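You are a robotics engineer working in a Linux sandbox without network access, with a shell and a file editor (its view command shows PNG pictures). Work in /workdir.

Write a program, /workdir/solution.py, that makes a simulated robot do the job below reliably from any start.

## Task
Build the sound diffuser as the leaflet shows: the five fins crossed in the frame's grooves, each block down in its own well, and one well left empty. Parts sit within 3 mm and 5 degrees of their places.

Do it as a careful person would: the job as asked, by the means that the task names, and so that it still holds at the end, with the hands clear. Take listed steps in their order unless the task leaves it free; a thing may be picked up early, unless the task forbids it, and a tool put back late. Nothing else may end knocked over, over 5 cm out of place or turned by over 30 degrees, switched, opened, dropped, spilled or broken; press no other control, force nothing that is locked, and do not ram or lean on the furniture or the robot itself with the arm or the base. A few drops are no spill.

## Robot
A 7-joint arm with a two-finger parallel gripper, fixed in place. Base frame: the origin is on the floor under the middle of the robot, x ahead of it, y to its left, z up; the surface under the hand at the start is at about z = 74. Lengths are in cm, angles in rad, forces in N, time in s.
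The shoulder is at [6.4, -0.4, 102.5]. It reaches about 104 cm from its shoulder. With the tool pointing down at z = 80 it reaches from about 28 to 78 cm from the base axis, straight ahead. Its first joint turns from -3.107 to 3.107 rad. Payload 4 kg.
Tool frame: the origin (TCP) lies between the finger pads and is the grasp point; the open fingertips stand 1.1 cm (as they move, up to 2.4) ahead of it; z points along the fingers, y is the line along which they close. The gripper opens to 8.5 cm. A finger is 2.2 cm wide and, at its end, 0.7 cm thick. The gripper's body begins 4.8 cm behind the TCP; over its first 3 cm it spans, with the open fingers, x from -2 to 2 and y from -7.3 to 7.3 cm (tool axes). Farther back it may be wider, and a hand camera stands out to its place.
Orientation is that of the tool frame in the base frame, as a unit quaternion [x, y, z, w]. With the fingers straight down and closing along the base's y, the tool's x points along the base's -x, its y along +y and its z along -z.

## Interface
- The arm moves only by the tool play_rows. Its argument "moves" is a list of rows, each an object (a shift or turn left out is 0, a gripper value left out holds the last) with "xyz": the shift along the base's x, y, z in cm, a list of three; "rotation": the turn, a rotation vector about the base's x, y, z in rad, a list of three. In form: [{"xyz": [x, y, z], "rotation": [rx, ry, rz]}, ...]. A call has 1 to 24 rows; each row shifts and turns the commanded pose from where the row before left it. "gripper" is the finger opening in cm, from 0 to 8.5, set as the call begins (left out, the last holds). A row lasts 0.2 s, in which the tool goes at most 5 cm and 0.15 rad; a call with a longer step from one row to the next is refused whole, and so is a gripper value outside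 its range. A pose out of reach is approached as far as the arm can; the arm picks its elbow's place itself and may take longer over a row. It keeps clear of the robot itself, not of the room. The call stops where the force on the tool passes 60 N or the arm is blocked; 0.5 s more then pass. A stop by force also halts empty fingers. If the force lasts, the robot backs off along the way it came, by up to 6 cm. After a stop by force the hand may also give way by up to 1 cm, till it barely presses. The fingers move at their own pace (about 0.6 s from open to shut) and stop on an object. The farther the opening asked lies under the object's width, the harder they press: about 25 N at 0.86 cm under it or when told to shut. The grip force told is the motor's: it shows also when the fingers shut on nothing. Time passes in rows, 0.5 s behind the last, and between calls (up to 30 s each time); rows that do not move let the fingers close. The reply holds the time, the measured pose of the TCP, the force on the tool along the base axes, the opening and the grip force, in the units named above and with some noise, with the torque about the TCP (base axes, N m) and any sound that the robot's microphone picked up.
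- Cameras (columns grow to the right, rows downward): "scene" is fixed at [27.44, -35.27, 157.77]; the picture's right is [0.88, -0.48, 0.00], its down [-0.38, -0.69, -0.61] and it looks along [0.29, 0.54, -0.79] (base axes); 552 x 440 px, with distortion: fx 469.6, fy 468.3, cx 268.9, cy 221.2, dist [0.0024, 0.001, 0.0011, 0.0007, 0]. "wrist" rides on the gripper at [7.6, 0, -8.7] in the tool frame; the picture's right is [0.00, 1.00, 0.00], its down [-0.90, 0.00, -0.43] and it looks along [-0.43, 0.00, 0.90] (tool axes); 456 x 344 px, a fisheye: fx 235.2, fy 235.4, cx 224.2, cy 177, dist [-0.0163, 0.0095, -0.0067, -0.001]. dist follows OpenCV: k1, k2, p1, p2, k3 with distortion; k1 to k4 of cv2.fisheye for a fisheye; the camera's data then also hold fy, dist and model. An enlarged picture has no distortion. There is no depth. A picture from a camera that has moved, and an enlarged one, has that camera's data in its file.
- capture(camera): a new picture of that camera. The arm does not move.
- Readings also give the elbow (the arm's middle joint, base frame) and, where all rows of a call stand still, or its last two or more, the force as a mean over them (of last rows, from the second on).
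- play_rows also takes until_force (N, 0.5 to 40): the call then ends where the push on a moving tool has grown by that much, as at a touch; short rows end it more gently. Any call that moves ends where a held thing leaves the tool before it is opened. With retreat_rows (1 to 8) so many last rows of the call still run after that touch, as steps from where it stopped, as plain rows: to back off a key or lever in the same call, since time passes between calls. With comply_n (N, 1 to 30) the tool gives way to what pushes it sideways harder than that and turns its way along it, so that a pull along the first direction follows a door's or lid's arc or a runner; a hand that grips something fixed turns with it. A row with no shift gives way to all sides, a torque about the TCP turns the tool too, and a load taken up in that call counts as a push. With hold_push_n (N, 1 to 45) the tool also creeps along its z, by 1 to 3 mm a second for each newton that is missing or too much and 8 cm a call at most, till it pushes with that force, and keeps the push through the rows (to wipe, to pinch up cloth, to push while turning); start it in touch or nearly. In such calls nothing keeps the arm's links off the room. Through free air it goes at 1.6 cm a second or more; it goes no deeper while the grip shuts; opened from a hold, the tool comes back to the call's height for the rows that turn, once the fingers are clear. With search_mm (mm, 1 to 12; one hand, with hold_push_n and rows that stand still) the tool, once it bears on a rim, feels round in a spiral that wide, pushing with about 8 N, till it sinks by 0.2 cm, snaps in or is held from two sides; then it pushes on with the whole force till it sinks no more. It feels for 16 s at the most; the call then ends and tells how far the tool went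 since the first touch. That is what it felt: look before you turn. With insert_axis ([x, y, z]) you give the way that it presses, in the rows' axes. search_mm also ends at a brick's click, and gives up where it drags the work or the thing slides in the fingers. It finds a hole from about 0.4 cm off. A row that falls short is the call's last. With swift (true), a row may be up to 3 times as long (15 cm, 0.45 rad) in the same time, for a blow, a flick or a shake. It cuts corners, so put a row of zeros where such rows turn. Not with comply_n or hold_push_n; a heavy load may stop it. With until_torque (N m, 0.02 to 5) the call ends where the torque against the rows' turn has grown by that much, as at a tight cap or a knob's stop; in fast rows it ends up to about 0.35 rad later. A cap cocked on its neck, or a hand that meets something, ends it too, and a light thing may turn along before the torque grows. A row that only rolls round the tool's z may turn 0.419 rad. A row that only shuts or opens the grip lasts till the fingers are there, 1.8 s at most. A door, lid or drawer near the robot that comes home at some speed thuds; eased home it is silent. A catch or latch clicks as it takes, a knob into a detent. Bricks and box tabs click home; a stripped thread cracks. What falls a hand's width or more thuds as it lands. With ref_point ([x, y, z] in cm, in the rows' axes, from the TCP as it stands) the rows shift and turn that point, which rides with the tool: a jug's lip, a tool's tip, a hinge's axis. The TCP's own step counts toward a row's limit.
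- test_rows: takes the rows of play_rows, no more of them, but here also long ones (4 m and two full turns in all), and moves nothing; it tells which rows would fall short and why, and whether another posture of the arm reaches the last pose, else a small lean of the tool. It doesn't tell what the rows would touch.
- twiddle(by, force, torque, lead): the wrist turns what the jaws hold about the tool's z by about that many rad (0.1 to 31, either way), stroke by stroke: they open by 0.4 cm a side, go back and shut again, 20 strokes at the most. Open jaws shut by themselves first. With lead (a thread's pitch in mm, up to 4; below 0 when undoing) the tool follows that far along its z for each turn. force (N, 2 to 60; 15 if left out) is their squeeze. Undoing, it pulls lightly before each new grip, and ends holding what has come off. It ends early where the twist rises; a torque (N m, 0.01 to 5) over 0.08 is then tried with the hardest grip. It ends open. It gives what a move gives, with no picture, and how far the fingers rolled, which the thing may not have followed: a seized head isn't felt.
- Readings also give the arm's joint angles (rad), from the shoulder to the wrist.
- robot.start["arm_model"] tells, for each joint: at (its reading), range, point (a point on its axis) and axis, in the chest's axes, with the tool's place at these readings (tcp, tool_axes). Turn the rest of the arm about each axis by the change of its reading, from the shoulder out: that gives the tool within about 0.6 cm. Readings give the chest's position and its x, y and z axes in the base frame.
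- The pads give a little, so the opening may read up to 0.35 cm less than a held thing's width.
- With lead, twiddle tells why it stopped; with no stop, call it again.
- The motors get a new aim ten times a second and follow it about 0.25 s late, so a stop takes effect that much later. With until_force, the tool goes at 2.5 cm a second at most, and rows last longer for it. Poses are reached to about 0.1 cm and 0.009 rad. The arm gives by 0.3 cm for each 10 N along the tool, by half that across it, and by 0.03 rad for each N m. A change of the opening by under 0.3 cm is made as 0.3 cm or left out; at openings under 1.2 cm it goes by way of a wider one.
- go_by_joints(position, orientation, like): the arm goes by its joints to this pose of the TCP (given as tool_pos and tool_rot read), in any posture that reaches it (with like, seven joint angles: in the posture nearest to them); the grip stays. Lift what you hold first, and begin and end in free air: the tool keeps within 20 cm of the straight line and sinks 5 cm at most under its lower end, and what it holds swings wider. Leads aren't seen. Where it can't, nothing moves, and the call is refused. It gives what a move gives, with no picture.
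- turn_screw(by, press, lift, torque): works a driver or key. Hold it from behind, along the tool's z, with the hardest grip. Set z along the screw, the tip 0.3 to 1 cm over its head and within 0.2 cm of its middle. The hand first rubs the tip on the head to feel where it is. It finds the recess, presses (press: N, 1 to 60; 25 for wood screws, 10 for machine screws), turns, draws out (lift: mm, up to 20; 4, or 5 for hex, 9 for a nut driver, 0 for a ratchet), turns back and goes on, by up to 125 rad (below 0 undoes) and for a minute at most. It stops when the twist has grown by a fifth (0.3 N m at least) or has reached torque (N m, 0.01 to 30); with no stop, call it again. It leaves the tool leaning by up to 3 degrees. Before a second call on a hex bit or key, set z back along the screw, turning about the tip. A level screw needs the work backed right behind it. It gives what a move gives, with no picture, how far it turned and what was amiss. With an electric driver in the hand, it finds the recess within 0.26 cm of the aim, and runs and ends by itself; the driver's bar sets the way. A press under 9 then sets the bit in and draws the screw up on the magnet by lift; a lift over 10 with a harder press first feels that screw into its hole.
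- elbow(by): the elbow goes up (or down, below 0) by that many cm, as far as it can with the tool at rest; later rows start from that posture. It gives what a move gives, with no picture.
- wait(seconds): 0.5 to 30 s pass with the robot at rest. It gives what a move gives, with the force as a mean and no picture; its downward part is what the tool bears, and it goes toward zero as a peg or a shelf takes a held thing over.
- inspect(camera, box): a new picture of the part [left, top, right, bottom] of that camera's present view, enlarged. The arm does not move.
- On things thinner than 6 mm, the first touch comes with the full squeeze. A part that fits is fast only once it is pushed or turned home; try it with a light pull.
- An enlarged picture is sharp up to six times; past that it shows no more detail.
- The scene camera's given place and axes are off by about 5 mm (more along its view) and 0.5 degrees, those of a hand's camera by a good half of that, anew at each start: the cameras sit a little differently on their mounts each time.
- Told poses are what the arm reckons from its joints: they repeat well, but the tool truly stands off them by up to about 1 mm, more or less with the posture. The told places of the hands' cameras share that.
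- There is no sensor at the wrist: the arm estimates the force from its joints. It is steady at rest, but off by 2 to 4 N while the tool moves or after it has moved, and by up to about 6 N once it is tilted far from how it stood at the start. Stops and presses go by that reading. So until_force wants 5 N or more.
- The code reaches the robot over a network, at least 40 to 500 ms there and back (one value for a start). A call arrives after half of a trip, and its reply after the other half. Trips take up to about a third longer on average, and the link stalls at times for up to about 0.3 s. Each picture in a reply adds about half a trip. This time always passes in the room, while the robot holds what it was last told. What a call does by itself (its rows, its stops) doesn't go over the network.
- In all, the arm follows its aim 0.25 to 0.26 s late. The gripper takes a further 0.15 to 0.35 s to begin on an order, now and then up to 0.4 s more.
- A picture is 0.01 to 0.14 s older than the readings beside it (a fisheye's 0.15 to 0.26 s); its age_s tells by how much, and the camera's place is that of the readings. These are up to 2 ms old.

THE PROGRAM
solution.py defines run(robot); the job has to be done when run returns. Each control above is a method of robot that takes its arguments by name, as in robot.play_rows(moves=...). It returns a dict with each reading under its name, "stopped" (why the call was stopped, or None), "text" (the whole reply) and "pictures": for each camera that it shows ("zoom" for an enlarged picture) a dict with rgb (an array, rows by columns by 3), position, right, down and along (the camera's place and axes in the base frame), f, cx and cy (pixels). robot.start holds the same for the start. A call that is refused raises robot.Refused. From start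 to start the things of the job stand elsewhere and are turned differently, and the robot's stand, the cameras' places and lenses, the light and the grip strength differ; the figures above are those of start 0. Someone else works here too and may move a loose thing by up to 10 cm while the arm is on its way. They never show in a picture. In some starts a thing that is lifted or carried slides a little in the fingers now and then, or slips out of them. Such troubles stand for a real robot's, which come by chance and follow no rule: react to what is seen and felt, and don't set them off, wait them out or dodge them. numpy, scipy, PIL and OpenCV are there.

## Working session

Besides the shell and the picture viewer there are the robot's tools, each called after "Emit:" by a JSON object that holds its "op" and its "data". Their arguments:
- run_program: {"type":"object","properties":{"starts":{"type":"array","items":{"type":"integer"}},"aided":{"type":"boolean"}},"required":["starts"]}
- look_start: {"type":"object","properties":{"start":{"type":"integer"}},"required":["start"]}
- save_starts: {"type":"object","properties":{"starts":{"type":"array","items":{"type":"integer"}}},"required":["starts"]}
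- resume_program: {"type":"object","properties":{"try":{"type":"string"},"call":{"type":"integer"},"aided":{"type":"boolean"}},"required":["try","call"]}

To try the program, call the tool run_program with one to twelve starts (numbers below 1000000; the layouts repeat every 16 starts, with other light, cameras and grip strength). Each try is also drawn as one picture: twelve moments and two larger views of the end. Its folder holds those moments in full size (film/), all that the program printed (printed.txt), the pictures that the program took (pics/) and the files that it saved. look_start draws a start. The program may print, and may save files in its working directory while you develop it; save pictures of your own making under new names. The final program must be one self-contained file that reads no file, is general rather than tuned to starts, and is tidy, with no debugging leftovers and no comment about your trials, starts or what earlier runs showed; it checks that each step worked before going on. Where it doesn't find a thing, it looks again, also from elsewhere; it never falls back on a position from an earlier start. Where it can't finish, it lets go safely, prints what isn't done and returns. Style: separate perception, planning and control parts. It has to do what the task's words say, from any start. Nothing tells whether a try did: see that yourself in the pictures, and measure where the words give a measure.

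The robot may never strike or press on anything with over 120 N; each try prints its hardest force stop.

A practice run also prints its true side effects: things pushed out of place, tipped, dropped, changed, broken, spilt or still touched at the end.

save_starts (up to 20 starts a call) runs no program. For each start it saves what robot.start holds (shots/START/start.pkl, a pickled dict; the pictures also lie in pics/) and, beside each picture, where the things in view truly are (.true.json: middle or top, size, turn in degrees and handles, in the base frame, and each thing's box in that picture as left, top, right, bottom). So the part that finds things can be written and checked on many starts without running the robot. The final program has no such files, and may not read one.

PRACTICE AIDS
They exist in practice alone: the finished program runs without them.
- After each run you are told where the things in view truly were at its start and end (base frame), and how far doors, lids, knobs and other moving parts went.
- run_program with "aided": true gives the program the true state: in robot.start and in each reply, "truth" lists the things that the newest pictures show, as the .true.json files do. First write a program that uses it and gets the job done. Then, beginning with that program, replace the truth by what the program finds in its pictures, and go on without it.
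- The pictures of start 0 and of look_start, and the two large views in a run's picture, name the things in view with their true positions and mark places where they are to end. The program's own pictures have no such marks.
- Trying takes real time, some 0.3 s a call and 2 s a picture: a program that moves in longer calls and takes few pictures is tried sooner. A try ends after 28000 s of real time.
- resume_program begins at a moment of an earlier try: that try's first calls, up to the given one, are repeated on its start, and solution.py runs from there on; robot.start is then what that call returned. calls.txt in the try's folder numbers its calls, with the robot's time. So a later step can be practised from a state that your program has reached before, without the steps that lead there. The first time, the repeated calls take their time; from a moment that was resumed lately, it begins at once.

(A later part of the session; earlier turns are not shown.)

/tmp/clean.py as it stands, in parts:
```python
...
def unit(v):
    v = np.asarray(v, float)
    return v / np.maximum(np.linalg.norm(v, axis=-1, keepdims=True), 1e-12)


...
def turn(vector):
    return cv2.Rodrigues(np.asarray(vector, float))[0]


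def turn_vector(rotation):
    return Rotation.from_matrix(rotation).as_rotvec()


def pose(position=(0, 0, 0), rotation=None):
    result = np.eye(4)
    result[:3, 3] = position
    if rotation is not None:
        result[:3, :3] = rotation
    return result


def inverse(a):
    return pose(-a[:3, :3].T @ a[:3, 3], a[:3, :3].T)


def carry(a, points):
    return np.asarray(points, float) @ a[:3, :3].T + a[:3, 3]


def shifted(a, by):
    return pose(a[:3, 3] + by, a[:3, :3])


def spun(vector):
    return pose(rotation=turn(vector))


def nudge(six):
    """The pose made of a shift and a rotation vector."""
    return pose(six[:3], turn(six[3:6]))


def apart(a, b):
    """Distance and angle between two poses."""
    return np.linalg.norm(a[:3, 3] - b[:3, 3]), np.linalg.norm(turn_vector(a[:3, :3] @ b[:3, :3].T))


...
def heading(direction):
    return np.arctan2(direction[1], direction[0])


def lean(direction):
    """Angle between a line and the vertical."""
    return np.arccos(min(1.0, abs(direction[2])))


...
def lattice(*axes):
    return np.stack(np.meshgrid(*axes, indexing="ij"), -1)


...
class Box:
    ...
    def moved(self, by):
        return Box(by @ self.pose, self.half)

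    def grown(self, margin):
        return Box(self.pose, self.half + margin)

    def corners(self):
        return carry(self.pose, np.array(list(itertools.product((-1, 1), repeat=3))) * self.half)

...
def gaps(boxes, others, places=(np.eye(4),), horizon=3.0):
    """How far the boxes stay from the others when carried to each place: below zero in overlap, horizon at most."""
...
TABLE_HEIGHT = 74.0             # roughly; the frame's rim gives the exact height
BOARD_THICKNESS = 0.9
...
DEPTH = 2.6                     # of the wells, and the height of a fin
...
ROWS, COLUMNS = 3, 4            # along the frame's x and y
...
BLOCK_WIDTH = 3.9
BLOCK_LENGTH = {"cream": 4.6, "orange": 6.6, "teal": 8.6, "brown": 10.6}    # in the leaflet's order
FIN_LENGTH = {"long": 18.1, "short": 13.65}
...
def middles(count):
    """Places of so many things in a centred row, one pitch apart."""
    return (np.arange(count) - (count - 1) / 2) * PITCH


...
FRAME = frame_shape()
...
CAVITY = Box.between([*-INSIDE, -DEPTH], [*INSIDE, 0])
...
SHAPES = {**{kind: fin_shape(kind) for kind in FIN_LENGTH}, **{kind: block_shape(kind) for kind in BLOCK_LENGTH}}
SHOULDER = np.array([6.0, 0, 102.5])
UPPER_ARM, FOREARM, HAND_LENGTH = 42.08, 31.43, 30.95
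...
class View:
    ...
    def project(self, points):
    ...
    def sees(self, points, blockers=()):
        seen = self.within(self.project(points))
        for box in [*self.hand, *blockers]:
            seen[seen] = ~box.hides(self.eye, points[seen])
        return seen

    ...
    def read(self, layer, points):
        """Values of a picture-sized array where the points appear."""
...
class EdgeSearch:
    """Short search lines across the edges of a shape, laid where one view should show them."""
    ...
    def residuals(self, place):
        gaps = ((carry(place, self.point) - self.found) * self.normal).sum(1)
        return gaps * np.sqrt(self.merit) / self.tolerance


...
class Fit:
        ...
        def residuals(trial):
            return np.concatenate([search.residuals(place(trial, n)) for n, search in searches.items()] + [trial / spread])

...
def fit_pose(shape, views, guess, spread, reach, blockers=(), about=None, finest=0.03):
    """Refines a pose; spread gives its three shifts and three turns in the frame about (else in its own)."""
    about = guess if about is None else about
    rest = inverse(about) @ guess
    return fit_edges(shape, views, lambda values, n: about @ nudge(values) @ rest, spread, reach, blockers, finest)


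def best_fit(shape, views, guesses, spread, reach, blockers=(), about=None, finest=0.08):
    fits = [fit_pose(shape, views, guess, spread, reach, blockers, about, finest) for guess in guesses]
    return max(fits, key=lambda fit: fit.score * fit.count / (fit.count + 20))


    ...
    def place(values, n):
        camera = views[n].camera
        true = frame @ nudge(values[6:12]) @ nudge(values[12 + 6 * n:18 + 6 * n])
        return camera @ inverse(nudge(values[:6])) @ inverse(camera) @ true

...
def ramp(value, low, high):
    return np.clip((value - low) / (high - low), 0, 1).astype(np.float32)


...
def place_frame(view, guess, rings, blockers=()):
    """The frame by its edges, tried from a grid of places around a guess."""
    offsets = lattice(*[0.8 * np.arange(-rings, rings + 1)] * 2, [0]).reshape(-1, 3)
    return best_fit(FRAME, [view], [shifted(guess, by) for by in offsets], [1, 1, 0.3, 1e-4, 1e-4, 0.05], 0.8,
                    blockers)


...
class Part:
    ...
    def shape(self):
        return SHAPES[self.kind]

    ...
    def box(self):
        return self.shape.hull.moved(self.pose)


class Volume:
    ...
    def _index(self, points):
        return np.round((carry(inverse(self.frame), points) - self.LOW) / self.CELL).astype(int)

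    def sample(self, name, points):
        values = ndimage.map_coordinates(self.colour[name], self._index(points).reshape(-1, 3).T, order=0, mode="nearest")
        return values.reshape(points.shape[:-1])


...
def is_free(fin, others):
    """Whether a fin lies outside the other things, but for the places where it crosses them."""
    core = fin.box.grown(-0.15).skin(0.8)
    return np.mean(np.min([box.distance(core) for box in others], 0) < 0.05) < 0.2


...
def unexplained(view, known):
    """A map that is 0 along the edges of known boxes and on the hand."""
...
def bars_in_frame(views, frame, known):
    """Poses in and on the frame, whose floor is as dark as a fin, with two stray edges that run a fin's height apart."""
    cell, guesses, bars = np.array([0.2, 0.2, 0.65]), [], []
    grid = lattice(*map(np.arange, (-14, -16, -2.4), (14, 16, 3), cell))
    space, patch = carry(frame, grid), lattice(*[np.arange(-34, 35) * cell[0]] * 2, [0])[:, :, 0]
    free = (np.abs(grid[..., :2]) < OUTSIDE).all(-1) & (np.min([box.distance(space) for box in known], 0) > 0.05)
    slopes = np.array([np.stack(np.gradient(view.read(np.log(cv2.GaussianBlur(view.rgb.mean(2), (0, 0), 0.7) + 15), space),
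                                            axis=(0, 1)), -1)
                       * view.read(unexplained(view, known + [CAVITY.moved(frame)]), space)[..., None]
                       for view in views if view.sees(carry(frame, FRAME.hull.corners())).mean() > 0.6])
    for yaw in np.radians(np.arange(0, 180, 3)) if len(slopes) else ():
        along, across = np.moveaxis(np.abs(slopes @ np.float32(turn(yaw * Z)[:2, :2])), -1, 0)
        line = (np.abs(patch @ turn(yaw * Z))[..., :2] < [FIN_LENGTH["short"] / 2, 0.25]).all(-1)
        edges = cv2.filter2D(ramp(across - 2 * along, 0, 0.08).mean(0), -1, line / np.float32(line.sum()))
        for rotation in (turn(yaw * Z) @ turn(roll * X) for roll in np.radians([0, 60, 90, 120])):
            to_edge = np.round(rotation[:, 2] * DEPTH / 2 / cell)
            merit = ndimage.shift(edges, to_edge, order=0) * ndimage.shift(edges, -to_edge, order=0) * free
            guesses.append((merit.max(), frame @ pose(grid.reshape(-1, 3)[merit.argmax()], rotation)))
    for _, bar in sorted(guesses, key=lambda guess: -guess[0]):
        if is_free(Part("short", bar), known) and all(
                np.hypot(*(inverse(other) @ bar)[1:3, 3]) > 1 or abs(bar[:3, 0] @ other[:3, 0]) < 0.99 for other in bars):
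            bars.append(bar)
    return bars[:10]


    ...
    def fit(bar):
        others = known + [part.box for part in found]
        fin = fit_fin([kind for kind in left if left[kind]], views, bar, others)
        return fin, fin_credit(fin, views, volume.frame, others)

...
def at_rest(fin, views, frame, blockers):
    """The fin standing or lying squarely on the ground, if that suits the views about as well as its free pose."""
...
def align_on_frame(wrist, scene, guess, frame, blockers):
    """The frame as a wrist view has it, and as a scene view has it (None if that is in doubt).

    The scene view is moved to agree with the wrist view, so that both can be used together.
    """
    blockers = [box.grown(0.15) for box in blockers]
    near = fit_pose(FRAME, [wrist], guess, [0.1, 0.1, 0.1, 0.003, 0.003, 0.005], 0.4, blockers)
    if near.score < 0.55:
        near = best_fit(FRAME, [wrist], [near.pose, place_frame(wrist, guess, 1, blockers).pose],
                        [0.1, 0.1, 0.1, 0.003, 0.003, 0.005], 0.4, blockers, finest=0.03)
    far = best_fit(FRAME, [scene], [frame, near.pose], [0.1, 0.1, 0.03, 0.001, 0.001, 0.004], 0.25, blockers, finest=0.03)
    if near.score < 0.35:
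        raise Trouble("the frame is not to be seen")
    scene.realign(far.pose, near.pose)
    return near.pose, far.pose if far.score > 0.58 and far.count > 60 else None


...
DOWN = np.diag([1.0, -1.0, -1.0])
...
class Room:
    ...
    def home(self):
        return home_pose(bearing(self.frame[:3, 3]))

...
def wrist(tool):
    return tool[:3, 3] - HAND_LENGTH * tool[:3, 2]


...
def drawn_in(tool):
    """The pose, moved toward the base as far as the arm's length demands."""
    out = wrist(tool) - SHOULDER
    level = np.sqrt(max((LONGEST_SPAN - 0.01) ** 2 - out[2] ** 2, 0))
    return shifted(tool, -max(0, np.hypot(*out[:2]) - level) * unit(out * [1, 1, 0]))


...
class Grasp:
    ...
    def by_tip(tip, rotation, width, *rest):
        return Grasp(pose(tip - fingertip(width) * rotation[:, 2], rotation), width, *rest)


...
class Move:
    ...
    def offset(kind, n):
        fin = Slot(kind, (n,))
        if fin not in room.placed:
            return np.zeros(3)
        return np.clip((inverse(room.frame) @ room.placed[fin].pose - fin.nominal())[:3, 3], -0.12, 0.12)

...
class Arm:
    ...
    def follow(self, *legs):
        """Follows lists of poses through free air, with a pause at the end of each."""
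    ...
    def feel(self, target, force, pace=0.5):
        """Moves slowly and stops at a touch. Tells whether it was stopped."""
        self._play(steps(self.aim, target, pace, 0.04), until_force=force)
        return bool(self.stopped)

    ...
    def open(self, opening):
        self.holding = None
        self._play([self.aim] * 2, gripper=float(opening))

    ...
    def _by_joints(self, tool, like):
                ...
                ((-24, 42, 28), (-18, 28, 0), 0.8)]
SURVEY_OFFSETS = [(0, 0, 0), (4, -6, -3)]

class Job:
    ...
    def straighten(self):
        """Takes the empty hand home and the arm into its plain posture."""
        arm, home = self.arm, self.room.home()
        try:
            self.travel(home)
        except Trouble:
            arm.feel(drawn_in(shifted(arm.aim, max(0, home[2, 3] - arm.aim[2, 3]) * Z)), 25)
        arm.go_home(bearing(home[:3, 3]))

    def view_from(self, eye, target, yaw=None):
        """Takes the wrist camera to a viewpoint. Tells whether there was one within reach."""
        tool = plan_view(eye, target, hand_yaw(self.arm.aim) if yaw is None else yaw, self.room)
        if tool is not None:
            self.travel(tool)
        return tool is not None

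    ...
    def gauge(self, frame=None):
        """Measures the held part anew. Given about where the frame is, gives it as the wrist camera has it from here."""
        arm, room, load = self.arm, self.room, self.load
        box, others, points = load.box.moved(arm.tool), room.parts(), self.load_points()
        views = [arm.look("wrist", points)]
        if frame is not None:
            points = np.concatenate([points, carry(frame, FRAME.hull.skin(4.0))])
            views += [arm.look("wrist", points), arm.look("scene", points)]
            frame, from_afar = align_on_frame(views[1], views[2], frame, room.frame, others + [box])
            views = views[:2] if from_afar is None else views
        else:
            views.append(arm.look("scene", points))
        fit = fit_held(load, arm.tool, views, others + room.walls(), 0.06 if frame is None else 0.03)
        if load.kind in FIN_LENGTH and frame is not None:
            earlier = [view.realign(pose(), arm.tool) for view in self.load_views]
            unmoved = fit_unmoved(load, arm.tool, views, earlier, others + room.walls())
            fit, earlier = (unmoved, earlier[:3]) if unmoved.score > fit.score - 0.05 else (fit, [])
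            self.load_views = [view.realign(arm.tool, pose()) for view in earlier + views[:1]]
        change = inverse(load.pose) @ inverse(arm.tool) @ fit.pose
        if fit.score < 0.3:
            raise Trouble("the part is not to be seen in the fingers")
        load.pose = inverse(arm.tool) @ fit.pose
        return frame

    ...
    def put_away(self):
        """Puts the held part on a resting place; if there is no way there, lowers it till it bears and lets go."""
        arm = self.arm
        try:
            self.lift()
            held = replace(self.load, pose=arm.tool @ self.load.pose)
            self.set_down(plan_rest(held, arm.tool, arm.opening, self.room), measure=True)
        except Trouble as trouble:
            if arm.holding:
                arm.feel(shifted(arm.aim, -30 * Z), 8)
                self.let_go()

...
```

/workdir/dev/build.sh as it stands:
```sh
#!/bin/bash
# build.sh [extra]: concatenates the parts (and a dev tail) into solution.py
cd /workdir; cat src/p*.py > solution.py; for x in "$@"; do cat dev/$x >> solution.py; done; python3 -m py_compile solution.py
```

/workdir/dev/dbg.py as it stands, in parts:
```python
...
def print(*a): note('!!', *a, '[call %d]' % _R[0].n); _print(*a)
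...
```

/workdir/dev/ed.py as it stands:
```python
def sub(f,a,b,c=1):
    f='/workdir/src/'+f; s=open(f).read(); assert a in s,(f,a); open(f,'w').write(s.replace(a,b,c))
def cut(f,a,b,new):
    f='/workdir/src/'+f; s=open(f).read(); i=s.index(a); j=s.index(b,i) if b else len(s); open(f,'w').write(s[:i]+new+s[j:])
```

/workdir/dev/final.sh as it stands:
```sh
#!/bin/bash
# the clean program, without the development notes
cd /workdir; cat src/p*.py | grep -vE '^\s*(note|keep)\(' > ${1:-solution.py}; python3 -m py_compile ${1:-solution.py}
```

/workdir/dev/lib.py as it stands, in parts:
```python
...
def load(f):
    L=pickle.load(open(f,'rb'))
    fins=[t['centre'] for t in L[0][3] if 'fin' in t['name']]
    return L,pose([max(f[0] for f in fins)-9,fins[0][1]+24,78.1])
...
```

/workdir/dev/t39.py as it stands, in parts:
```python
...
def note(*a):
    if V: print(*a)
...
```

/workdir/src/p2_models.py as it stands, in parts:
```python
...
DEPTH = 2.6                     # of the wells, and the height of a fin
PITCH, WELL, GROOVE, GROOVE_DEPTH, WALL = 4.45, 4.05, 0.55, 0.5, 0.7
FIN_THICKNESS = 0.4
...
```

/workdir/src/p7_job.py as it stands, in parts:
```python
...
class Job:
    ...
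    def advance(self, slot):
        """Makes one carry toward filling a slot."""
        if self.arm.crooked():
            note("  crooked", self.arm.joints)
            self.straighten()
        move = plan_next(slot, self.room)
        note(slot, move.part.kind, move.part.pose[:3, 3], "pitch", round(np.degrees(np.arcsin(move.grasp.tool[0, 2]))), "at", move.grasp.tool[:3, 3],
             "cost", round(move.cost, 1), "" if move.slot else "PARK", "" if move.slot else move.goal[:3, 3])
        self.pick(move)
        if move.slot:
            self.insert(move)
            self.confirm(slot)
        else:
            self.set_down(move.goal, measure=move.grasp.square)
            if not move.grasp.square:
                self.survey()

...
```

```bash
cd /workdir; cat src/p6_control.py; cat dev/ed.py dev/nt.sh dev/sm.py dev/x_resume.py
```

```text
# ======================================================================================================
# Control
# ======================================================================================================

class Arm:
    """Moves the hand, works the fingers and takes pictures."""

    def __init__(self, robot):
        self.robot = robot
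        self.mounts = {"wrist": pose(), "scene": pose()}    # how each camera truly sits on its mount
        self.holding = None                                 # the width of what is in the fingers
        self._read(robot.start)
        self.aim = self.tool                                # where the rows played so far have sent the hand

    def _read(self, reply):
        self.tool = pose(reply["tool_pos"], Rotation.from_quat(reply["tool_rot"]).as_matrix())
        self.opening, self.joints = reply["opening"], np.array(reply["joint angles"])
        self.elbow, self.stopped = np.array(reply["elbow"]), reply["stopped"]
        self.force = np.array(reply["contact_force"])

    def _play(self, path, **options):
        """Plays a path in as many calls as it takes, until one is stopped."""
        for first in range(0, len(path), 24):
            poses = [self.aim, *path[first:first + 24]]
            rows = [{"xyz": (b[:3, 3] - a[:3, 3]).tolist(), "rotation": turn_vector(b[:3, :3] @ a[:3, :3].T).tolist()}
                    for a, b in zip(poses, poses[1:])]
            try:
                self._read(self.robot.play_rows(moves=rows, **options))
            except self.robot.Refused as refusal:
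                raise Trouble(f"a move was refused: {refusal}")
            self.aim = poses[-1]
            if self.stopped:
                passed = [between(a, b, share) for a, b in zip(poses, poses[1:]) for share in np.linspace(0, 1, 21)]
                self.aim = min(passed, key=lambda tool: np.dot(apart(tool, self.tool), [1, 10]))
                note("      stopped:", self.stopped[:90], self.force, np.array(apart(self.aim, self.tool)))
            if np.dot(apart(self.aim, self.tool), [1, 10]) > 0.9:
                note("      off aim", np.array(apart(self.aim, self.tool)), self.joints)
                self.aim = self.tool
            if self.holding and self.opening < self.holding - min(0.5, 0.6 * self.holding):
                self.holding = None
                raise Trouble("the part slipped out of the fingers")
            if self.stopped:
                return

    def follow(self, *legs):
        """Follows lists of poses through free air, with a pause at the end of each."""
        path = []
        for leg in filter(None, legs):
            for tool in leg:
                path += steps(path[-1] if path else self.aim, tool, 4.0, 0.14)
            path += [leg[-1]]
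        self._play(path)
        if self.stopped or (path and apart(self.tool, path[-1])[0] > 1.0):
            raise Trouble(f"the arm fell short: {self.stopped}")
        self.aim = between(self.aim, self.tool, 0.25)

    def feel(self, target, force, pace=0.5):
        """Moves slowly and stops at a touch. Tells whether it was stopped."""
        self._play(steps(self.aim, target, pace, 0.04), until_force=force)
        return bool(self.stopped)

    def settle(self, target, points):
        """Brings points of the hand exactly over their places; the joints stick, so it may take a few runs."""
        for _ in range(5):
            above = shifted(target, 0.5 * Z)
            self.follow(steps(self.aim, above, 0.6, 0.04), steps(above, target, 0.25, 0.04))
            miss = np.abs(carry(self.tool, points) - carry(target, points))[:, :2].max()
            note("        miss", (carry(self.tool, points) - carry(target, points))[[0, -1], :2].ravel() * 100)
            if miss < 0.035:
                break
        note("      settle", _ + 1, round(miss, 3))

    def sway(self, start, end, across, along):
        """Goes slowly from start to end, swaying to and fro by two shifts, so that a held part drops into its gap."""
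        shares = np.arange(1, 49) / 48
        waves = np.sin(2 * np.pi * np.outer(shares, [8, 3])) * ramp(shares, 1.0, 0.75)[:, None]
        self._play([shifted(between(start, end, share), wave @ [across, along]) for share, wave in zip(shares, waves)],
                   until_force=25)

    def open(self, opening):
        self.holding = None
        self._play([self.aim] * 2, gripper=float(opening))

    def shut(self, least, most):
        """Grips a thing whose width lies between these. Tells whether it is there."""
        self._play([self.aim] * 5, gripper=max(least - 1.0, 0.0))
        if least - min(0.4, 0.6 * least) < self.opening < most + 0.4:
            self.holding = least
        return bool(self.holding)

    def _by_joints(self, tool, like):
        try:
            self._read(self.robot.go_by_joints(position=tool[:3, 3].tolist(), like=like,
                                               orientation=Rotation.from_matrix(tool[:3, :3]).as_quat().tolist()))
        except self.robot.Refused:
            return False
        self.aim = self.tool
        return True

    def go_home(self, azimuth):
        """From free air well over the table into the plain posture, with the elbow up and the wrist untwisted."""
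        home = home_pose(azimuth)
        if self.joints[5] < 0:          # a wrist that is bent backward can only be unwound while it is straight
            straight = pose(wrist(home) - 6 * unit((home[:3, 3] - SHOULDER) * [1, 1, 0]), home[:3, :3] @ turn(1.25 * Y))
            straight = straight @ pose(HAND_LENGTH * Z)
            self.follow([straight])
            self._by_joints(straight @ pose(-HAND_LENGTH * Z) @ spun(-0.25 * Y) @ pose(HAND_LENGTH * Z), [-azimuth, 0.1, 0, 1.8, 0, 0.3, 0])
        if not self._by_joints(home, [-azimuth, 0.3, 0, 1.45, 0, 1.4, 0]):
            self.follow([home])

    def crooked(self):
        """Whether the posture has drifted from the plain one that the plans count on."""
        sideways = np.cross(Z, unit((wrist(self.tool) - SHOULDER) * [1, 1, 0])) @ (self.elbow - SHOULDER)
        return abs(sideways) > 9 or self.joints[5] < 0 or abs(self.joints[4]) > 2.2

    def _hiding(self, camera):
        """The boxes of the robot that may hide things from a camera."""
        hand = [box.grown(np.array([0.25, 0.05, 0.25])).moved(self.tool) for box in hand_boxes(self.opening)]
        if camera == "wrist":
            return hand[:1 - len(HAND_BODY)]
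        joints = [SHOULDER - 30 * Z, SHOULDER, self.elbow, wrist(self.tool)]
        return hand + [limb(a, b, 6.0) for a, b in zip(joints, joints[1:])]

    def look(self, camera, points=None):
        """A view of all that the camera sees, or enlarged around some points."""
        if points is None:
            picture = self.robot.capture(camera=camera)["pictures"][camera]
        else:
            whole = dict(self.robot.start["pictures"][camera])
            if camera == "wrist":
                right, down, along, position = (self.tool @ CAMERA_ON_HAND)[:3].T
                whole.update(right=right, down=down, along=along, position=position)
            view, border = View(whole, self.mounts[camera]), np.array([70, 0] if camera == "wrist" else [0, 0])
            pixels = view.project(points)
            low = np.clip(pixels.min(0) - 5, border, view.size - border - 30)
            high = np.clip(pixels.max(0) + 5, low + 30, view.size - border)
            picture = self.robot.inspect(camera=camera, box=[int(v) for v in (*low, *high)])["pictures"]["zoom"]
        return View(picture, self.mounts[camera], self._hiding(camera))


def sub(f,a,b,c=1):
    f='/workdir/src/'+f; s=open(f).read(); assert a in s,(f,a); open(f,'w').write(s.replace(a,b,c))
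def cut(f,a,b,new):
    f='/workdir/src/'+f; s=open(f).read(); i=s.index(a); j=s.index(b,i) if b else len(s); open(f,'w').write(s[:i]+new+s[j:])
#!/bin/bash
grep -v "miss\|there?\|    cream\|    teal\|    orange\|    brown\|frame \[\|unmoved\|stage\|settle\|sits\|cand\|held\|  rest\|stopped\|down [0-9]" /workdir/runs/$1/notes.txt | cut -c1-170
import sys,re,glob,numpy as np
for d in sorted(sum((glob.glob('/workdir/runs/'+k) for k in sys.argv[1:]),[])):
    L=open(d+'/notes.txt').read().split('\n'); out=[]; S={}
    def add(k,v): S.setdefault(k,[]).append(v)
    for l in L:
        t=l.strip()
        m=re.match(r'(\w+) (fin|block) \(.*?\) (\w+) \[.*pitch (-?\d+) at \[\s*(\S+).*cost (\S+) (PARK)?',l)
        if m: out.append(' '+m[3][0]+(m[4] if m[4]!='0' else '')+(f"@{float(m[5]):.0f}" if m[3] in('long','short') and abs(float(m[5]))>1.5 else '')+('P' if m[7] else ''))
        elif t.startswith('!!'): out.append(' <'+t.split(': ',1)[-1][:70]+'>')
        elif t.startswith('down'): out.append('' if float(t.split('[')[1].split()[0])>2.3 and t[5]=='0' else '.'+t[5] if float(t.split('[')[1].split()[0])>2.3 else 'x')
        elif t.startswith('search'): out.append('S')
        elif t.startswith('met something'): out.append('M')
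        elif t.startswith('crooked'): out.append('~')
        elif t.startswith('off aim'): out.append('^')
        elif t.startswith('put_away'): out.append(' {'+t[9:50]+'}')
        elif t.startswith('survey'): out.append(' [%s/%s]'%tuple(t.split()[1:3]))
        elif t.startswith('held'): add('held',float(t.split(']')[2].split()[0])); add('nv',int(t.split()[-1]))
        elif t.startswith('frame ['):
            if 'scene' in t: add('frame',float(t.split(']')[2].split()[0])); add('scene',float(t.split(']')[3].split()[0]))
        elif t.startswith('sits') and int(t.split()[-1])<3: add('sits',float(t.split(']')[2].split()[0]))
        elif t.startswith('there?'): add('there',float(t.split()[2]) if int(t.split()[4])>30 else 1)
        elif t.startswith('settle'): add('settle',-float(t.split()[2]))
        elif 'Error' in t: out.append(' '+t)
    print(d[14:],L[-2],' '.join(f"{k} {min(v):.2f}/{np.median(v):.2f}" for k,v in S.items() if k!='nv'),'2v',S.get('nv',[]).count(2)); print('   ',''.join(out))

_run3 = _run
def _run(robot):
    start = dict(robot.start)
    start['pictures'] = {c: robot.capture(camera=c)['pictures'][c] for c in ('scene', 'wrist')}
    robot.start = start
    _run3(robot)
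```

```bash
cd /workdir; cp -r src src_bak_1000; python3 - <<'E'
exec(open('dev/ed.py').read())
sub('p7_job.py','move.grasp.tool[:3, 3],\n             "cost"','move.grasp.tool[:3, 3], "cost"')
sub('p7_job.py','''        change = inverse(load.pose) @ inverse(arm.tool) @ fit.pose
        note("    held", change[:3, 3], turn_vector(change[:3, :3]) * 1000,''','''        note("    held", (change := inverse(load.pose) @ inverse(arm.tool) @ fit.pose)[:3, 3], turn_vector(change[:3, :3]) * 1000,''')
sub('p7_job.py','''        except Trouble as trouble:
            note("  put_away", trouble)''','''        except Trouble:
            note("  put_away", __import__("sys").exc_info()[1])''')
E
dev/final.sh /tmp/clean.py; for f in src/p*.py; do grep -nvE '^\s*(note|keep)\(' $f | awk -v f=$f '{l=$0; sub(/^[0-9]+:/,"",l); if (length(l)>120) print f":"$0}'; done
```

```text
src/p1_geometry.py:61:    return pose(a[:3, 3] + share * (b[:3, 3] - a[:3, 3]), turn(share * turn_vector(b[:3, :3] @ a[:3, :3].T)) @ a[:3, :3])
src/p3_edges.py:96:            self.start, self.along, self.across = carry(place, self.point), shape.along[seen] @ axes, across[seen] @ axes
src/p3_edges.py:101:        self.pixel = 0.01 / np.linalg.norm(view.project(self.start + 0.01 * self.across) - view.project(self.start), axis=1)
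src/p3_edges.py:156:        searches = {n: EdgeSearch(view, shape, place(values, n), 2.5 * tolerance, blockers) for n, view in enumerate(views)}
src/p3_edges.py:162:            return np.concatenate([search.residuals(place(trial, n)) for n, search in searches.items()] + [trial / spread])
src/p4a_find.py:18:    plane = lattice(np.arange(20, 100, cell), np.arange(-70, 70, cell), [TABLE_HEIGHT + BOARD_THICKNESS + middle])[:, :, 0]
src/p4a_find.py:65:        warm, vivid = ramp(rust, 0.05, 0.11) * ramp(red, 0.1, 0.2), (red + 0.5 * yellow) / (table_red + 0.5 * table_yellow)
src/p4a_find.py:100:        merit = sum((np.clip(view.read(layer, one) - view.read(layer, other), -0.8, 0.8) * view.read(view.clear, other)).mean(1)
src/p4b_parts.py:30:        self.points = carry(frame, lattice(*[np.arange(a, b, self.CELL) for a, b in zip(self.LOW, self.HIGH)])).astype(np.float32)
src/p4b_parts.py:53:        values = ndimage.map_coordinates(self.colour[name], self._index(points).reshape(-1, 3).T, order=0, mode="nearest")
src/p4b_parts.py:68:        filled, spilt = (volume.sample(colour, places[:, None] + points @ rotation.T).mean(1) for points in (inner, outer))
src/p4b_parts.py:97:        guesses += [shifted(fit.pose, by - foot * Z) @ spun(spin * Z) for by in (0 * X, X, Y, -X, -Y) for spin in (0, 0.8)]
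src/p4b_parts.py:161:    return np.concatenate([[0.0], *(view.read(view.likeness["dim"], core)[view.sees(core, blockers)] for view in views)]).mean()
src/p4b_parts.py:172:        fits = [(kind, fit_pose(SHAPES[kind], views, guess, spread, reach, blockers, finest=0.08)) for kind, guess in guesses]
src/p4b_parts.py:176:        return [(kind, fin.pose @ nudge([by, 0, 0, flip, 0, 0])) for kind in kinds for by in shifts for flip in (0, np.pi)]
src/p4b_parts.py:213:    """Poses in and on the frame, whose floor is as dark as a fin, with two stray edges that run a fin's height apart."""
src/p4b_parts.py:218:    slopes = np.array([np.stack(np.gradient(view.read(np.log(cv2.GaussianBlur(view.rgb.mean(2), (0, 0), 0.7) + 15), space),
src/p4b_parts.py:232:                np.hypot(*(inverse(other) @ bar)[1:3, 3]) > 1 or abs(bar[:3, 0] @ other[:3, 0]) < 0.99 for other in bars):
src/p4b_parts.py:266:    return [at_rest(fin, views, volume.frame, known + [other.box for other in found if other is not fin]) for fin in found]
src/p4b_parts.py:354:    far = best_fit(FRAME, [scene], [frame, near.pose], [0.1, 0.1, 0.03, 0.001, 0.001, 0.004], 0.25, blockers, finest=0.03)
src/p5_planning.py:25:        slide = pose(frame[:3, 3] * [1, 1, 0] + self.frame[:3, 3] * Z, turn(heading(frame[:3, 0]) * Z)) @ inverse(self.frame)
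src/p5_planning.py:131:    for back, steeper, roll in itertools.product(range(-4, 25, 4), (0, 0.35, 0.7), np.radians(np.arange(-180, 180, 20))):
src/p5_planning.py:158:        return pose([middles(ROWS)[self.index[0]], middles(COLUMNS)[self.index[1]], BLOCK_LENGTH[self.kind] / 2 - DEPTH])
src/p5_planning.py:199:        return [Grasp.by_tip([0.8 * np.sin(pitch), 0, BLOCK_LENGTH[kind] / 2 - depth], turn(-pitch * Y) @ DOWN, BLOCK_WIDTH,
src/p5_planning.py:209:    """Grasps from above over a fin's long edges, closing along a line in its own axes, fingertips beside its underside."""
src/p5_planning.py:263:        costs[fit] += np.where(hard < grasp.margin, np.inf, 2 * np.maximum(0.6 - hard, 0)) + 0.7 * np.maximum(0.5 - soft, 0)
src/p5_planning.py:275:    lifted, over = (drawn_in(shifted(place @ grasp.tool, by * Z)) for place, by in ((move.origin, 2), (move.goal, hover)))
src/p5_planning.py:362:    """Poses of a fin laid flat on a tall block, upper edge toward the robot, where the hand can take it by its faces."""
src/p5_planning.py:367:            if lean(block.pose[:3, 2]) < 0.02 and gaps([fin.shape.hull.grown(X + Z).moved(perch)], room.parts(block))[0] > 0.3:
src/p5_planning.py:446:    parts = [part for part in in_the_way if part.kind == slot.kind] or [part for part in room.loose if part.kind == slot.kind]
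src/p5_planning.py:489:    return ((offset("long", row - 1) + offset("long", row)) * X + (offset("short", column - 1) + offset("short", column)) * Y) / 2
src/p6_control.py:107:            self._by_joints(straight @ pose(-HAND_LENGTH * Z) @ spun(-0.25 * Y) @ pose(HAND_LENGTH * Z), [-azimuth, 0.1, 0, 1.8, 0, 0.3, 0])
src/p7_job.py:7:SURVEY_VIEWS = [((3, -8, 28), (0, -20, 0), 0.9), ((2, -34, 26), (-4, -22, 0), -0.3), ((-20, -26, 27), (-14, -22, 0), -1.3),
src/p7_job.py:8:                ((-16, -8, 32), (-16, -2, 0), -1.5), ((6, 8, 30), (8, 22, 0), -1.5), ((-22, 14, 28), (-20, 24, 0), -1.5),
src/p7_job.py:96:            self.view_from(carry(room.frame, [4, side, 30]), carry(room.frame, [10, side + 4, 0]), heading(-room.frame[:3, 1]))
src/p7_job.py:128:        eyes = [middle + turn(angle * Z) @ (10 * unit(fin.pose[:3, 0] * [1, 1, 0])) + 23 * Z for angle in (1.2, 3.1, -1.2)]
src/p7_job.py:215:        """Measures the held part anew. Given about where the frame is, gives it as the wrist camera has it from here."""
src/p7_job.py:248:        if measure and self.load.kind in FIN_LENGTH and lean(goal[:3, 1]) < 0.1:    # held by its edges, it bears no push
```

```bash
cd /workdir; python3 - <<'E'
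exec(open('dev/ed.py').read())
sub('p1_geometry.py','''    return pose(a[:3, 3] + share * (b[:3, 3] - a[:3, 3]), turn(share * turn_vector(b[:3, :3] @ a[:3, :3].T)) @ a[:3, :3])''',
'''    rotation = turn(share * turn_vector(b[:3, :3] @ a[:3, :3].T)) @ a[:3, :3]
    return pose(a[:3, 3] + share * (b[:3, 3] - a[:3, 3]), rotation)''')
f='p3_edges.py'
sub(f,'''            self.start, self.along, self.across = carry(place, self.point), shape.along[seen] @ axes, across[seen] @ axes''',
'''            self.start = carry(place, self.point)
            self.along, self.across = shape.along[seen] @ axes, across[seen] @ axes''')
sub(f,'''        self.pixel = 0.01 / np.linalg.norm(view.project(self.start + 0.01 * self.across) - view.project(self.start), axis=1)''',
'''        stride = view.project(self.start + 0.01 * self.across) - view.project(self.start)
        self.pixel = 0.01 / np.linalg.norm(stride, axis=1)''')
sub(f,'''        searches = {n: EdgeSearch(view, shape, place(values, n), 2.5 * tolerance, blockers) for n, view in enumerate(views)}''',
'''        searches = {n: EdgeSearch(view, shape, place(values, n), 2.5 * tolerance, blockers)
                    for n, view in enumerate(views)}''')
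sub(f,'''            return np.concatenate([search.residuals(place(trial, n)) for n, search in searches.items()] + [trial / spread])''',
'''            misses = [search.residuals(place(trial, n)) for n, search in searches.items()]
            return np.concatenate(misses + [trial / spread])''')
f='p4a_find.py'
sub(f,'''    plane = lattice(np.arange(20, 100, cell), np.arange(-70, 70, cell), [TABLE_HEIGHT + BOARD_THICKNESS + middle])[:, :, 0]''',
'''    height = TABLE_HEIGHT + BOARD_THICKNESS + middle
    plane = lattice(np.arange(20, 100, cell), np.arange(-70, 70, cell), [height])[:, :, 0]''')
sub(f,'''        warm, vivid = ramp(rust, 0.05, 0.11) * ramp(red, 0.1, 0.2), (red + 0.5 * yellow) / (table_red + 0.5 * table_yellow)''',
'''        warm = ramp(rust, 0.05, 0.11) * ramp(red, 0.1, 0.2)
        vivid = (red + 0.5 * yellow) / (table_red + 0.5 * table_yellow)''')
sub(f,'''        merit = sum((np.clip(view.read(layer, one) - view.read(layer, other), -0.8, 0.8) * view.read(view.clear, other)).mean(1)
                    for view, layer in zip(views, layers))''',
'''        merit = sum(np.clip(view.read(layer, one) - view.read(layer, other), -0.8, 0.8) * view.read(view.clear, other)
                    for view, layer in zip(views, layers)).mean(1)''')
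f='p4b_parts.py'
sub(f,'''        self.points = carry(frame, lattice(*[np.arange(a, b, self.CELL) for a, b in zip(self.LOW, self.HIGH)])).astype(np.float32)''',
'''        grid = lattice(*[np.arange(low, high, self.CELL) for low, high in zip(self.LOW, self.HIGH)])
        self.points = carry(frame, grid).astype(np.float32)''')
sub(f,'''        values = ndimage.map_coordinates(self.colour[name], self._index(points).reshape(-1, 3).T, order=0, mode="nearest")
        return values.reshape(points.shape[:-1])''',
'''        cubes = self._index(points).reshape(-1, 3).T
        return ndimage.map_coordinates(self.colour[name], cubes, order=0, mode="nearest").reshape(points.shape[:-1])''')
sub(f,'''        filled, spilt = (volume.sample(colour, places[:, None] + points @ rotation.T).mean(1) for points in (inner, outer))''',
'''        filled, spilt = (volume.sample(colour, places[:, None] + points @ rotation.T).mean(1)
                         for points in (inner, outer))''')
sub(f,'''        guesses += [shifted(fit.pose, by - foot * Z) @ spun(spin * Z) for by in (0 * X, X, Y, -X, -Y) for spin in (0, 0.8)]''',
'''        guesses += [shifted(fit.pose, by - foot * Z) @ spun(spin * Z)
                    for by in (0 * X, X, Y, -X, -Y) for spin in (0, 0.8)]''')
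sub(f,'''    return np.concatenate([[0.0], *(view.read(view.likeness["dim"], core)[view.sees(core, blockers)] for view in views)]).mean()''',
'''    shades = [view.read(view.likeness["dim"], core)[view.sees(core, blockers)] for view in views]
    return np.concatenate([[0.0], *shades]).mean()''')
sub(f,'''        fits = [(kind, fit_pose(SHAPES[kind], views, guess, spread, reach, blockers, finest=0.08)) for kind, guess in guesses]''',
'''        fits = [(kind, fit_pose(SHAPES[kind], views, guess, spread, reach, blockers, finest=0.08))
                for kind, guess in guesses]''')
sub(f,'''        return [(kind, fin.pose @ nudge([by, 0, 0, flip, 0, 0])) for kind in kinds for by in shifts for flip in (0, np.pi)]''',
'''        return [(kind, fin.pose @ nudge([by, 0, 0, flip, 0, 0]))
                for kind, by, flip in itertools.product(kinds, shifts, (0, np.pi))]''')
sub(f,'''    """Poses in and on the frame, whose floor is as dark as a fin, with two stray edges that run a fin's height apart."""
    cell,''','''    """Poses in and on the frame, whose floor is as dark as a fin, with two stray edges a fin's height apart."""
    def stray_slopes(view):
        level = view.read(np.log(cv2.GaussianBlur(view.rgb.mean(2), (0, 0), 0.7) + 15), space)
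        stray = view.read(unexplained(view, known + [CAVITY.moved(frame)]), space)
        return np.stack(np.gradient(level, axis=(0, 1)), -1) * stray[..., None]

    def in_line(bar, other):
        return np.hypot(*(inverse(other) @ bar)[1:3, 3]) <= 1 and abs(bar[:3, 0] @ other[:3, 0]) >= 0.99

    cell,''')
cut(f,'''    slopes = np.array([np.stack(np.gradient(view.read(np.log''','''    for yaw in np.radians(np.arange(0, 180, 3))''',
'''    slopes = np.array([stray_slopes(view) for view in views
                       if view.sees(carry(frame, FRAME.hull.corners())).mean() > 0.6])
''')
cut(f,'''        if is_free(Part("short", bar), known) and all(''','''            bars.append(bar)''',
'''        if is_free(Part("short", bar), known) and not any(in_line(bar, other) for other in bars):
''')
sub(f,'''    return [at_rest(fin, views, volume.frame, known + [other.box for other in found if other is not fin]) for fin in found]''',
'''    return [at_rest(fin, views, volume.frame, known + [other.box for other in found if other is not fin])
            for fin in found]''')
sub(f,'''    blockers = [box.grown(0.15) for box in blockers]
    near = fit_pose(FRAME, [wrist], guess, [0.1, 0.1, 0.1, 0.003, 0.003, 0.005], 0.4, blockers)
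    if near.score < 0.55:
        near = best_fit(FRAME, [wrist], [near.pose, place_frame(wrist, guess, 1, blockers).pose],
                        [0.1, 0.1, 0.1, 0.003, 0.003, 0.005], 0.4, blockers, finest=0.03)
    far = best_fit(FRAME, [scene], [frame, near.pose], [0.1, 0.1, 0.03, 0.001, 0.001, 0.004], 0.25, blockers, finest=0.03)''',
'''    blockers = [box.grown(0.15) for box in blockers]
    loose, firm = [0.1, 0.1, 0.1, 0.003, 0.003, 0.005], [0.1, 0.1, 0.03, 0.001, 0.001, 0.004]
    near = fit_pose(FRAME, [wrist], guess, loose, 0.4, blockers)
    if near.score < 0.55:
        guesses = [near.pose, place_frame(wrist, guess, 1, blockers).pose]
        near = best_fit(FRAME, [wrist], guesses, loose, 0.4, blockers, finest=0.03)
    far = best_fit(FRAME, [scene], [frame, near.pose], firm, 0.25, blockers, finest=0.03)''')
f='p5_planning.py'
sub(f,'''        slide = pose(frame[:3, 3] * [1, 1, 0] + self.frame[:3, 3] * Z, turn(heading(frame[:3, 0]) * Z)) @ inverse(self.frame)
        self.frame = slide @ self.frame''',
'''        level = pose(frame[:3, 3] * [1, 1, 0] + self.frame[:3, 3] * Z, turn(heading(frame[:3, 0]) * Z))
        slide, self.frame = level @ inverse(self.frame), level''')
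sub(f,'''    for back, steeper, roll in itertools.product(range(-4, 25, 4), (0, 0.35, 0.7), np.radians(np.arange(-180, 180, 20))):''',
'''    rolls = np.radians(np.arange(-180, 180, 20))
    for back, steeper, roll in itertools.product(range(-4, 25, 4), (0, 0.35, 0.7), rolls):''')
sub(f,'''        return pose([middles(ROWS)[self.index[0]], middles(COLUMNS)[self.index[1]], BLOCK_LENGTH[self.kind] / 2 - DEPTH])''',
'''        row, column = self.index
        return pose([middles(ROWS)[row], middles(COLUMNS)[column], BLOCK_LENGTH[self.kind] / 2 - DEPTH])''')
sub(f,'''        return [Grasp.by_tip([0.8 * np.sin(pitch), 0, BLOCK_LENGTH[kind] / 2 - depth], turn(-pitch * Y) @ DOWN, BLOCK_WIDTH,
                             0.8''','''        return [Grasp.by_tip([0.8 * np.sin(pitch), 0, BLOCK_LENGTH[kind] / 2 - depth], turn(-pitch * Y) @ DOWN,
                             BLOCK_WIDTH, 0.8''')
sub(f,'''    """Grasps from above over a fin's long edges, closing along a line in its own axes, fingertips beside its underside."""''',
'''    """Grasps from above over a fin's long edges, closing along a line in its own axes, the tips by its underside."""''')
sub(f,'''        costs[fit] += np.where(hard < grasp.margin, np.inf, 2 * np.maximum(0.6 - hard, 0)) + 0.7 * np.maximum(0.5 - soft, 0)''',
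'''        costs[fit] += np.where(hard < grasp.margin, np.inf, 2 * np.maximum(0.6 - hard, 0))
        costs[fit] += 0.7 * np.maximum(0.5 - soft, 0)''')
sub(f,'''    lifted, over = (drawn_in(shifted(place @ grasp.tool, by * Z)) for place, by in ((move.origin, 2), (move.goal, hover)))''',
'''    lifted = drawn_in(shifted(move.origin @ grasp.tool, 2 * Z))
    over = drawn_in(shifted(move.goal @ grasp.tool, hover * Z))''')
sub(f,'''    """Poses of a fin laid flat on a tall block, upper edge toward the robot, where the hand can take it by its faces."""
''','''    """Poses of a fin laid flat on a tall block, upper edge toward the robot, so that its faces can be taken."""
    space = fin.shape.hull.grown(X + Z)
''')
sub(f,'''gaps([fin.shape.hull.grown(X + Z).moved(perch)], room.parts(block))[0] > 0.3:''','''gaps([space.moved(perch)], room.parts(block))[0] > 0.3:''')
sub(f,'''    parts = [part for part in in_the_way if part.kind == slot.kind] or [part for part in room.loose if part.kind == slot.kind]''',
'''    alike = [part for part in room.loose if part.kind == slot.kind]
    parts = [part for part in alike if part in in_the_way] or alike''')
sub(f,'''    return ((offset("long", row - 1) + offset("long", row)) * X + (offset("short", column - 1) + offset("short", column)) * Y) / 2''',
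'''    return ((offset("long", row - 1) + offset("long", row)) * X
            + (offset("short", column - 1) + offset("short", column)) * Y) / 2''')
f='p6_control.py'
sub(f,'''            straight = pose(wrist(home) - 6 * unit((home[:3, 3] - SHOULDER) * [1, 1, 0]), home[:3, :3] @ turn(1.25 * Y))
            straight = straight @ pose(HAND_LENGTH * Z)
            self.follow([straight])
            self._by_joints(straight @ pose(-HAND_LENGTH * Z) @ spun(-0.25 * Y) @ pose(HAND_LENGTH * Z), [-azimuth, 0.1, 0, 1.8, 0, 0.3, 0])''',
'''            joint = pose(wrist(home) - 6 * unit((home[:3, 3] - SHOULDER) * [1, 1, 0]), home[:3, :3])
            straight, bent = (joint @ spun(angle * Y) @ pose(HAND_LENGTH * Z) for angle in (1.25, 1.0))
            self.follow([straight])
            self._by_joints(bent, [-azimuth, 0.1, 0, 1.8, 0, 0.3, 0])''')
f='p7_job.py'
cut(f,'SURVEY_VIEWS = ','SURVEY_OFFSETS','''SURVEY_VIEWS = [((3, -8, 28), (0, -20, 0), 0.9), ((2, -34, 26), (-4, -22, 0), -0.3),
                ((-20, -26, 27), (-14, -22, 0), -1.3), ((-16, -8, 32), (-16, -2, 0), -1.5),
                ((6, 8, 30), (8, 22, 0), -1.5), ((-22, 14, 28), (-20, 24, 0), -1.5),
                ((-6, 24, 34), (-16, 24, 0), 0), ((12, 26, 32), (16, 32, 0), 0),
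                ((0, 46, 30), (8, 32, 0), 1.0), ((-24, 42, 28), (-18, 28, 0), 0.8)]
''')
sub(f,'''            self.view_from(carry(room.frame, [4, side, 30]), carry(room.frame, [10, side + 4, 0]), heading(-room.frame[:3, 1]))''',
'''            eye, target = carry(room.frame, [[4, side, 30], [10, side + 4, 0]])
            self.view_from(eye, target, heading(-room.frame[:3, 1]))''')
sub(f,'''        eyes = [middle + turn(angle * Z) @ (10 * unit(fin.pose[:3, 0] * [1, 1, 0])) + 23 * Z for angle in (1.2, 3.1, -1.2)]''',
'''        along = unit(fin.pose[:3, 0] * [1, 1, 0])
        eyes = [middle + 10 * turn(angle * Z) @ along + 23 * Z for angle in (1.2, 3.1, -1.2)]''')
sub(f,'''        """Measures the held part anew. Given about where the frame is, gives it as the wrist camera has it from here."""''',
'''        """Measures the held part anew. Given about where the frame is, gives it as the wrist camera has it now."""''')
sub(f,'''        if measure and self.load.kind in FIN_LENGTH and lean(goal[:3, 1]) < 0.1:    # held by its edges, it bears no push
            arm.feel(shifted(arm.aim, -0.75 * Z), 8, 0.3)''',
'''        if measure and self.load.kind in FIN_LENGTH and lean(goal[:3, 1]) < 0.1:
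            arm.feel(shifted(arm.aim, -0.75 * Z), 8, 0.3)       # held by its edges, it bears no push''')
E
dev/final.sh /tmp/clean.py; awk 'length>120' /tmp/clean.py; wc -l /tmp/clean.py
python3 - <<'E'
import ast,re
src=open('/tmp/clean.py').read(); t=ast.parse(src)
names=[n.id for n in ast.walk(t) if isinstance(n,ast.Name) and isinstance(n.ctx,ast.Load)]+[n.attr for n in ast.walk(t) if isinstance(n,ast.Attribute) and isinstance(n.ctx,ast.Load)]
for n in ast.walk(t):
    if isinstance(n,(ast.FunctionDef,ast.ClassDef)) and n.name not in names and not n.name.startswith('__'): print('unused',n.name)
    if isinstance(n,ast.Attribute) and isinstance(n.ctx,ast.Store) and n.attr not in names: print('unused attr',n.attr)
    if isinstance(n,ast.FunctionDef):
        if n.end_lineno-n.lineno>32: print('long',n.name,n.end_lineno-n.lineno)
        ld={m.id for m in ast.walk(n) if isinstance(m,ast.Name) and isinstance(m.ctx,ast.Load)}
        for m in ast.walk(n):
            if isinstance(m,ast.Name) and isinstance(m.ctx,ast.Store) and m.id not in ld and m.id!='_': print('unused local',n.name,m.id)
        for a in n.args.args:
            if a.arg not in ld and a.arg!='self': print('unused arg',n.name,a.arg)
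for n in t.body:
    if isinstance(n,ast.Assign):
        for m in ast.walk(n):
            if isinstance(m,ast.Name) and isinstance(m.ctx,ast.Store) and m.id not in names: print('unused global',m.id)
    if isinstance(n,(ast.Import,ast.ImportFrom)):
        for a in n.names:
            if (a.asname or a.name) not in names: print('unused import',a.name)
E
grep -n "\.values" /tmp/clean.py | grep -v "values()"
```

```text
2078 /tmp/clean.py
unused run
long insert 41
unused global WELL
520:    return nudge(fit.values[:6]), frame @ nudge(fit.values[6:12]), fit.score
```

```bash
cd /workdir; python3 - <<'E'
exec(open('dev/ed.py').read())
sub('p2_models.py','PITCH, WELL, GROOVE, GROOVE_DEPTH, WALL = 4.45, 4.05, 0.55, 0.5, 0.7','PITCH, GROOVE, GROOVE_DEPTH, WALL = 4.45, 0.55, 0.5, 0.7')
E
dev/build.sh dbg.py; time python3 dev/t13.py 2>&1 | tail -20; df -h /workdir | tail -1; du -sh runs
```

```text
2 [ 65.7 -16. ] 17 l0@0.0 l0@0.0 s10@-0.0 s-10@4.1(2.4) s30@-4.1(5.6) c0 c-7 c-15 o0 o0 o0 t0 t15 t0 b7 b15
   lying cream [41.2, 14.6, 75.9] 98.0 90
3 [60.7 -1. ] 10 l0@0.0 l0@0.0 s0@0.0 s0@0.0 s0@0.0 c0 c-15 c-90P(3.6) c-30(2.6) o0 o0 o0 t0 t0 t0 b0 b7
4 [60.7 14. ] 7 l0@0.0 l-10@0.0 s0@0.0 s0@0.0 s0@0.0 c0 c0 c-7 o0 o0 o7 t0 t7 t15 b15 b-38
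5 [60.7 14. ] 7 l0@0.0 l-10@0.0 s0@0.0 s0@0.0 s0@0.0 c0 c0 c0 o0 o0 o7 t0 t7 t15 b15 b-38
   lying cream [39.7, 40.4, 75.9] 84.0 90
6 [60.7 14. ] 7 l0@0.0 l-10@0.0 s0@0.0 s0@0.0 s0@0.0 c0 c7 c60P(2.4) c0 o0 o0 o0 t0 t7 t15 b15 b-30
7 [65.7 -6. ] 8 l0@0.0 l0@0.0 s0@0.0 s-10@0.0 s-20@-0.4(2.2) c0 c-7 c-7 o0 o0 o0 t0 t0 t0 b7 b15
   lying brown [89.3, 34.7, 75.9] -179.0 90
8 [65.7 -1. ] 7 l0@0.0 l0@0.0 s0@0.0 s0@0.0 s-10@0.0 c0 c0 c-7 o0 o0 o0 t0 t0 t7 b7 b-38(3.5)
   lying brown [80.0, 13.1, 76.4] 147.0 95
9 [ 60.7 -26. ] 14 l0@0.0 l0@0.0 s10@-0.0 s-20@-0.4(2.1) s30@0.4(5.4) c-7 c-7 c-15 o0 o0 o0 t0 t15 t0 b0 b-38(3.0)
   lying brown [71.9, 53.8, 78.9] 83.0 47
10 [60.7 14. ] 10 l0@0.0 l-10@0.0 s0@0.0 s0@0.0 s0@0.0 c0 c0 c-7 o0 o0 o0 t0 t7 t15 b15 b-75P(2.7) b0
   lying orange [53.0, 43.0, 75.9] -97.0 90
11 [60.7  4. ] 10 l0@0.0 l0@0.0 s0@0.0 s0@0.0 s0@0.0 c0 c-15 c-15 o0 o0 o-38(2.1) t0 t0 t7 b7 b15
12 [65.7 -6. ] 13 l0@0.0 l0@0.0 s0@0.0 s-10@0.0 s-20@-0.4(2.2) c0 c0 c-7 o0 o0 o0 t0 t0 t0 b7 b15
13 [60.7 14. ] 9 l0@0.0 l-10@0.0 s0@0.0 s0@0.0 s0@0.0 c0 c0 c0 o0 o0 o7 t15 t0 t7 b15 b-30
14 [60.7 14. ] 7 l0@0.0 l-10@0.0 s0@0.0 s0@0.0 s0@0.0 c0 c0 c0 o0 o0 o0 t0 t7 t15 b15 b22P b0
15 [ 60.7 -16. ] 11 l0@0.0 l0@0.0 s0@0.0 s-10@0.0 s-20@-0.4 c-7 c-15 c-15 o0 o0 o0 t0 t0 t0 b0 b0
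/dev/vda        252G  8.0G   74G  10% /
6.6G	runs
real	2m34.192s
user	2m34.093s
sys	0m0.116s
```

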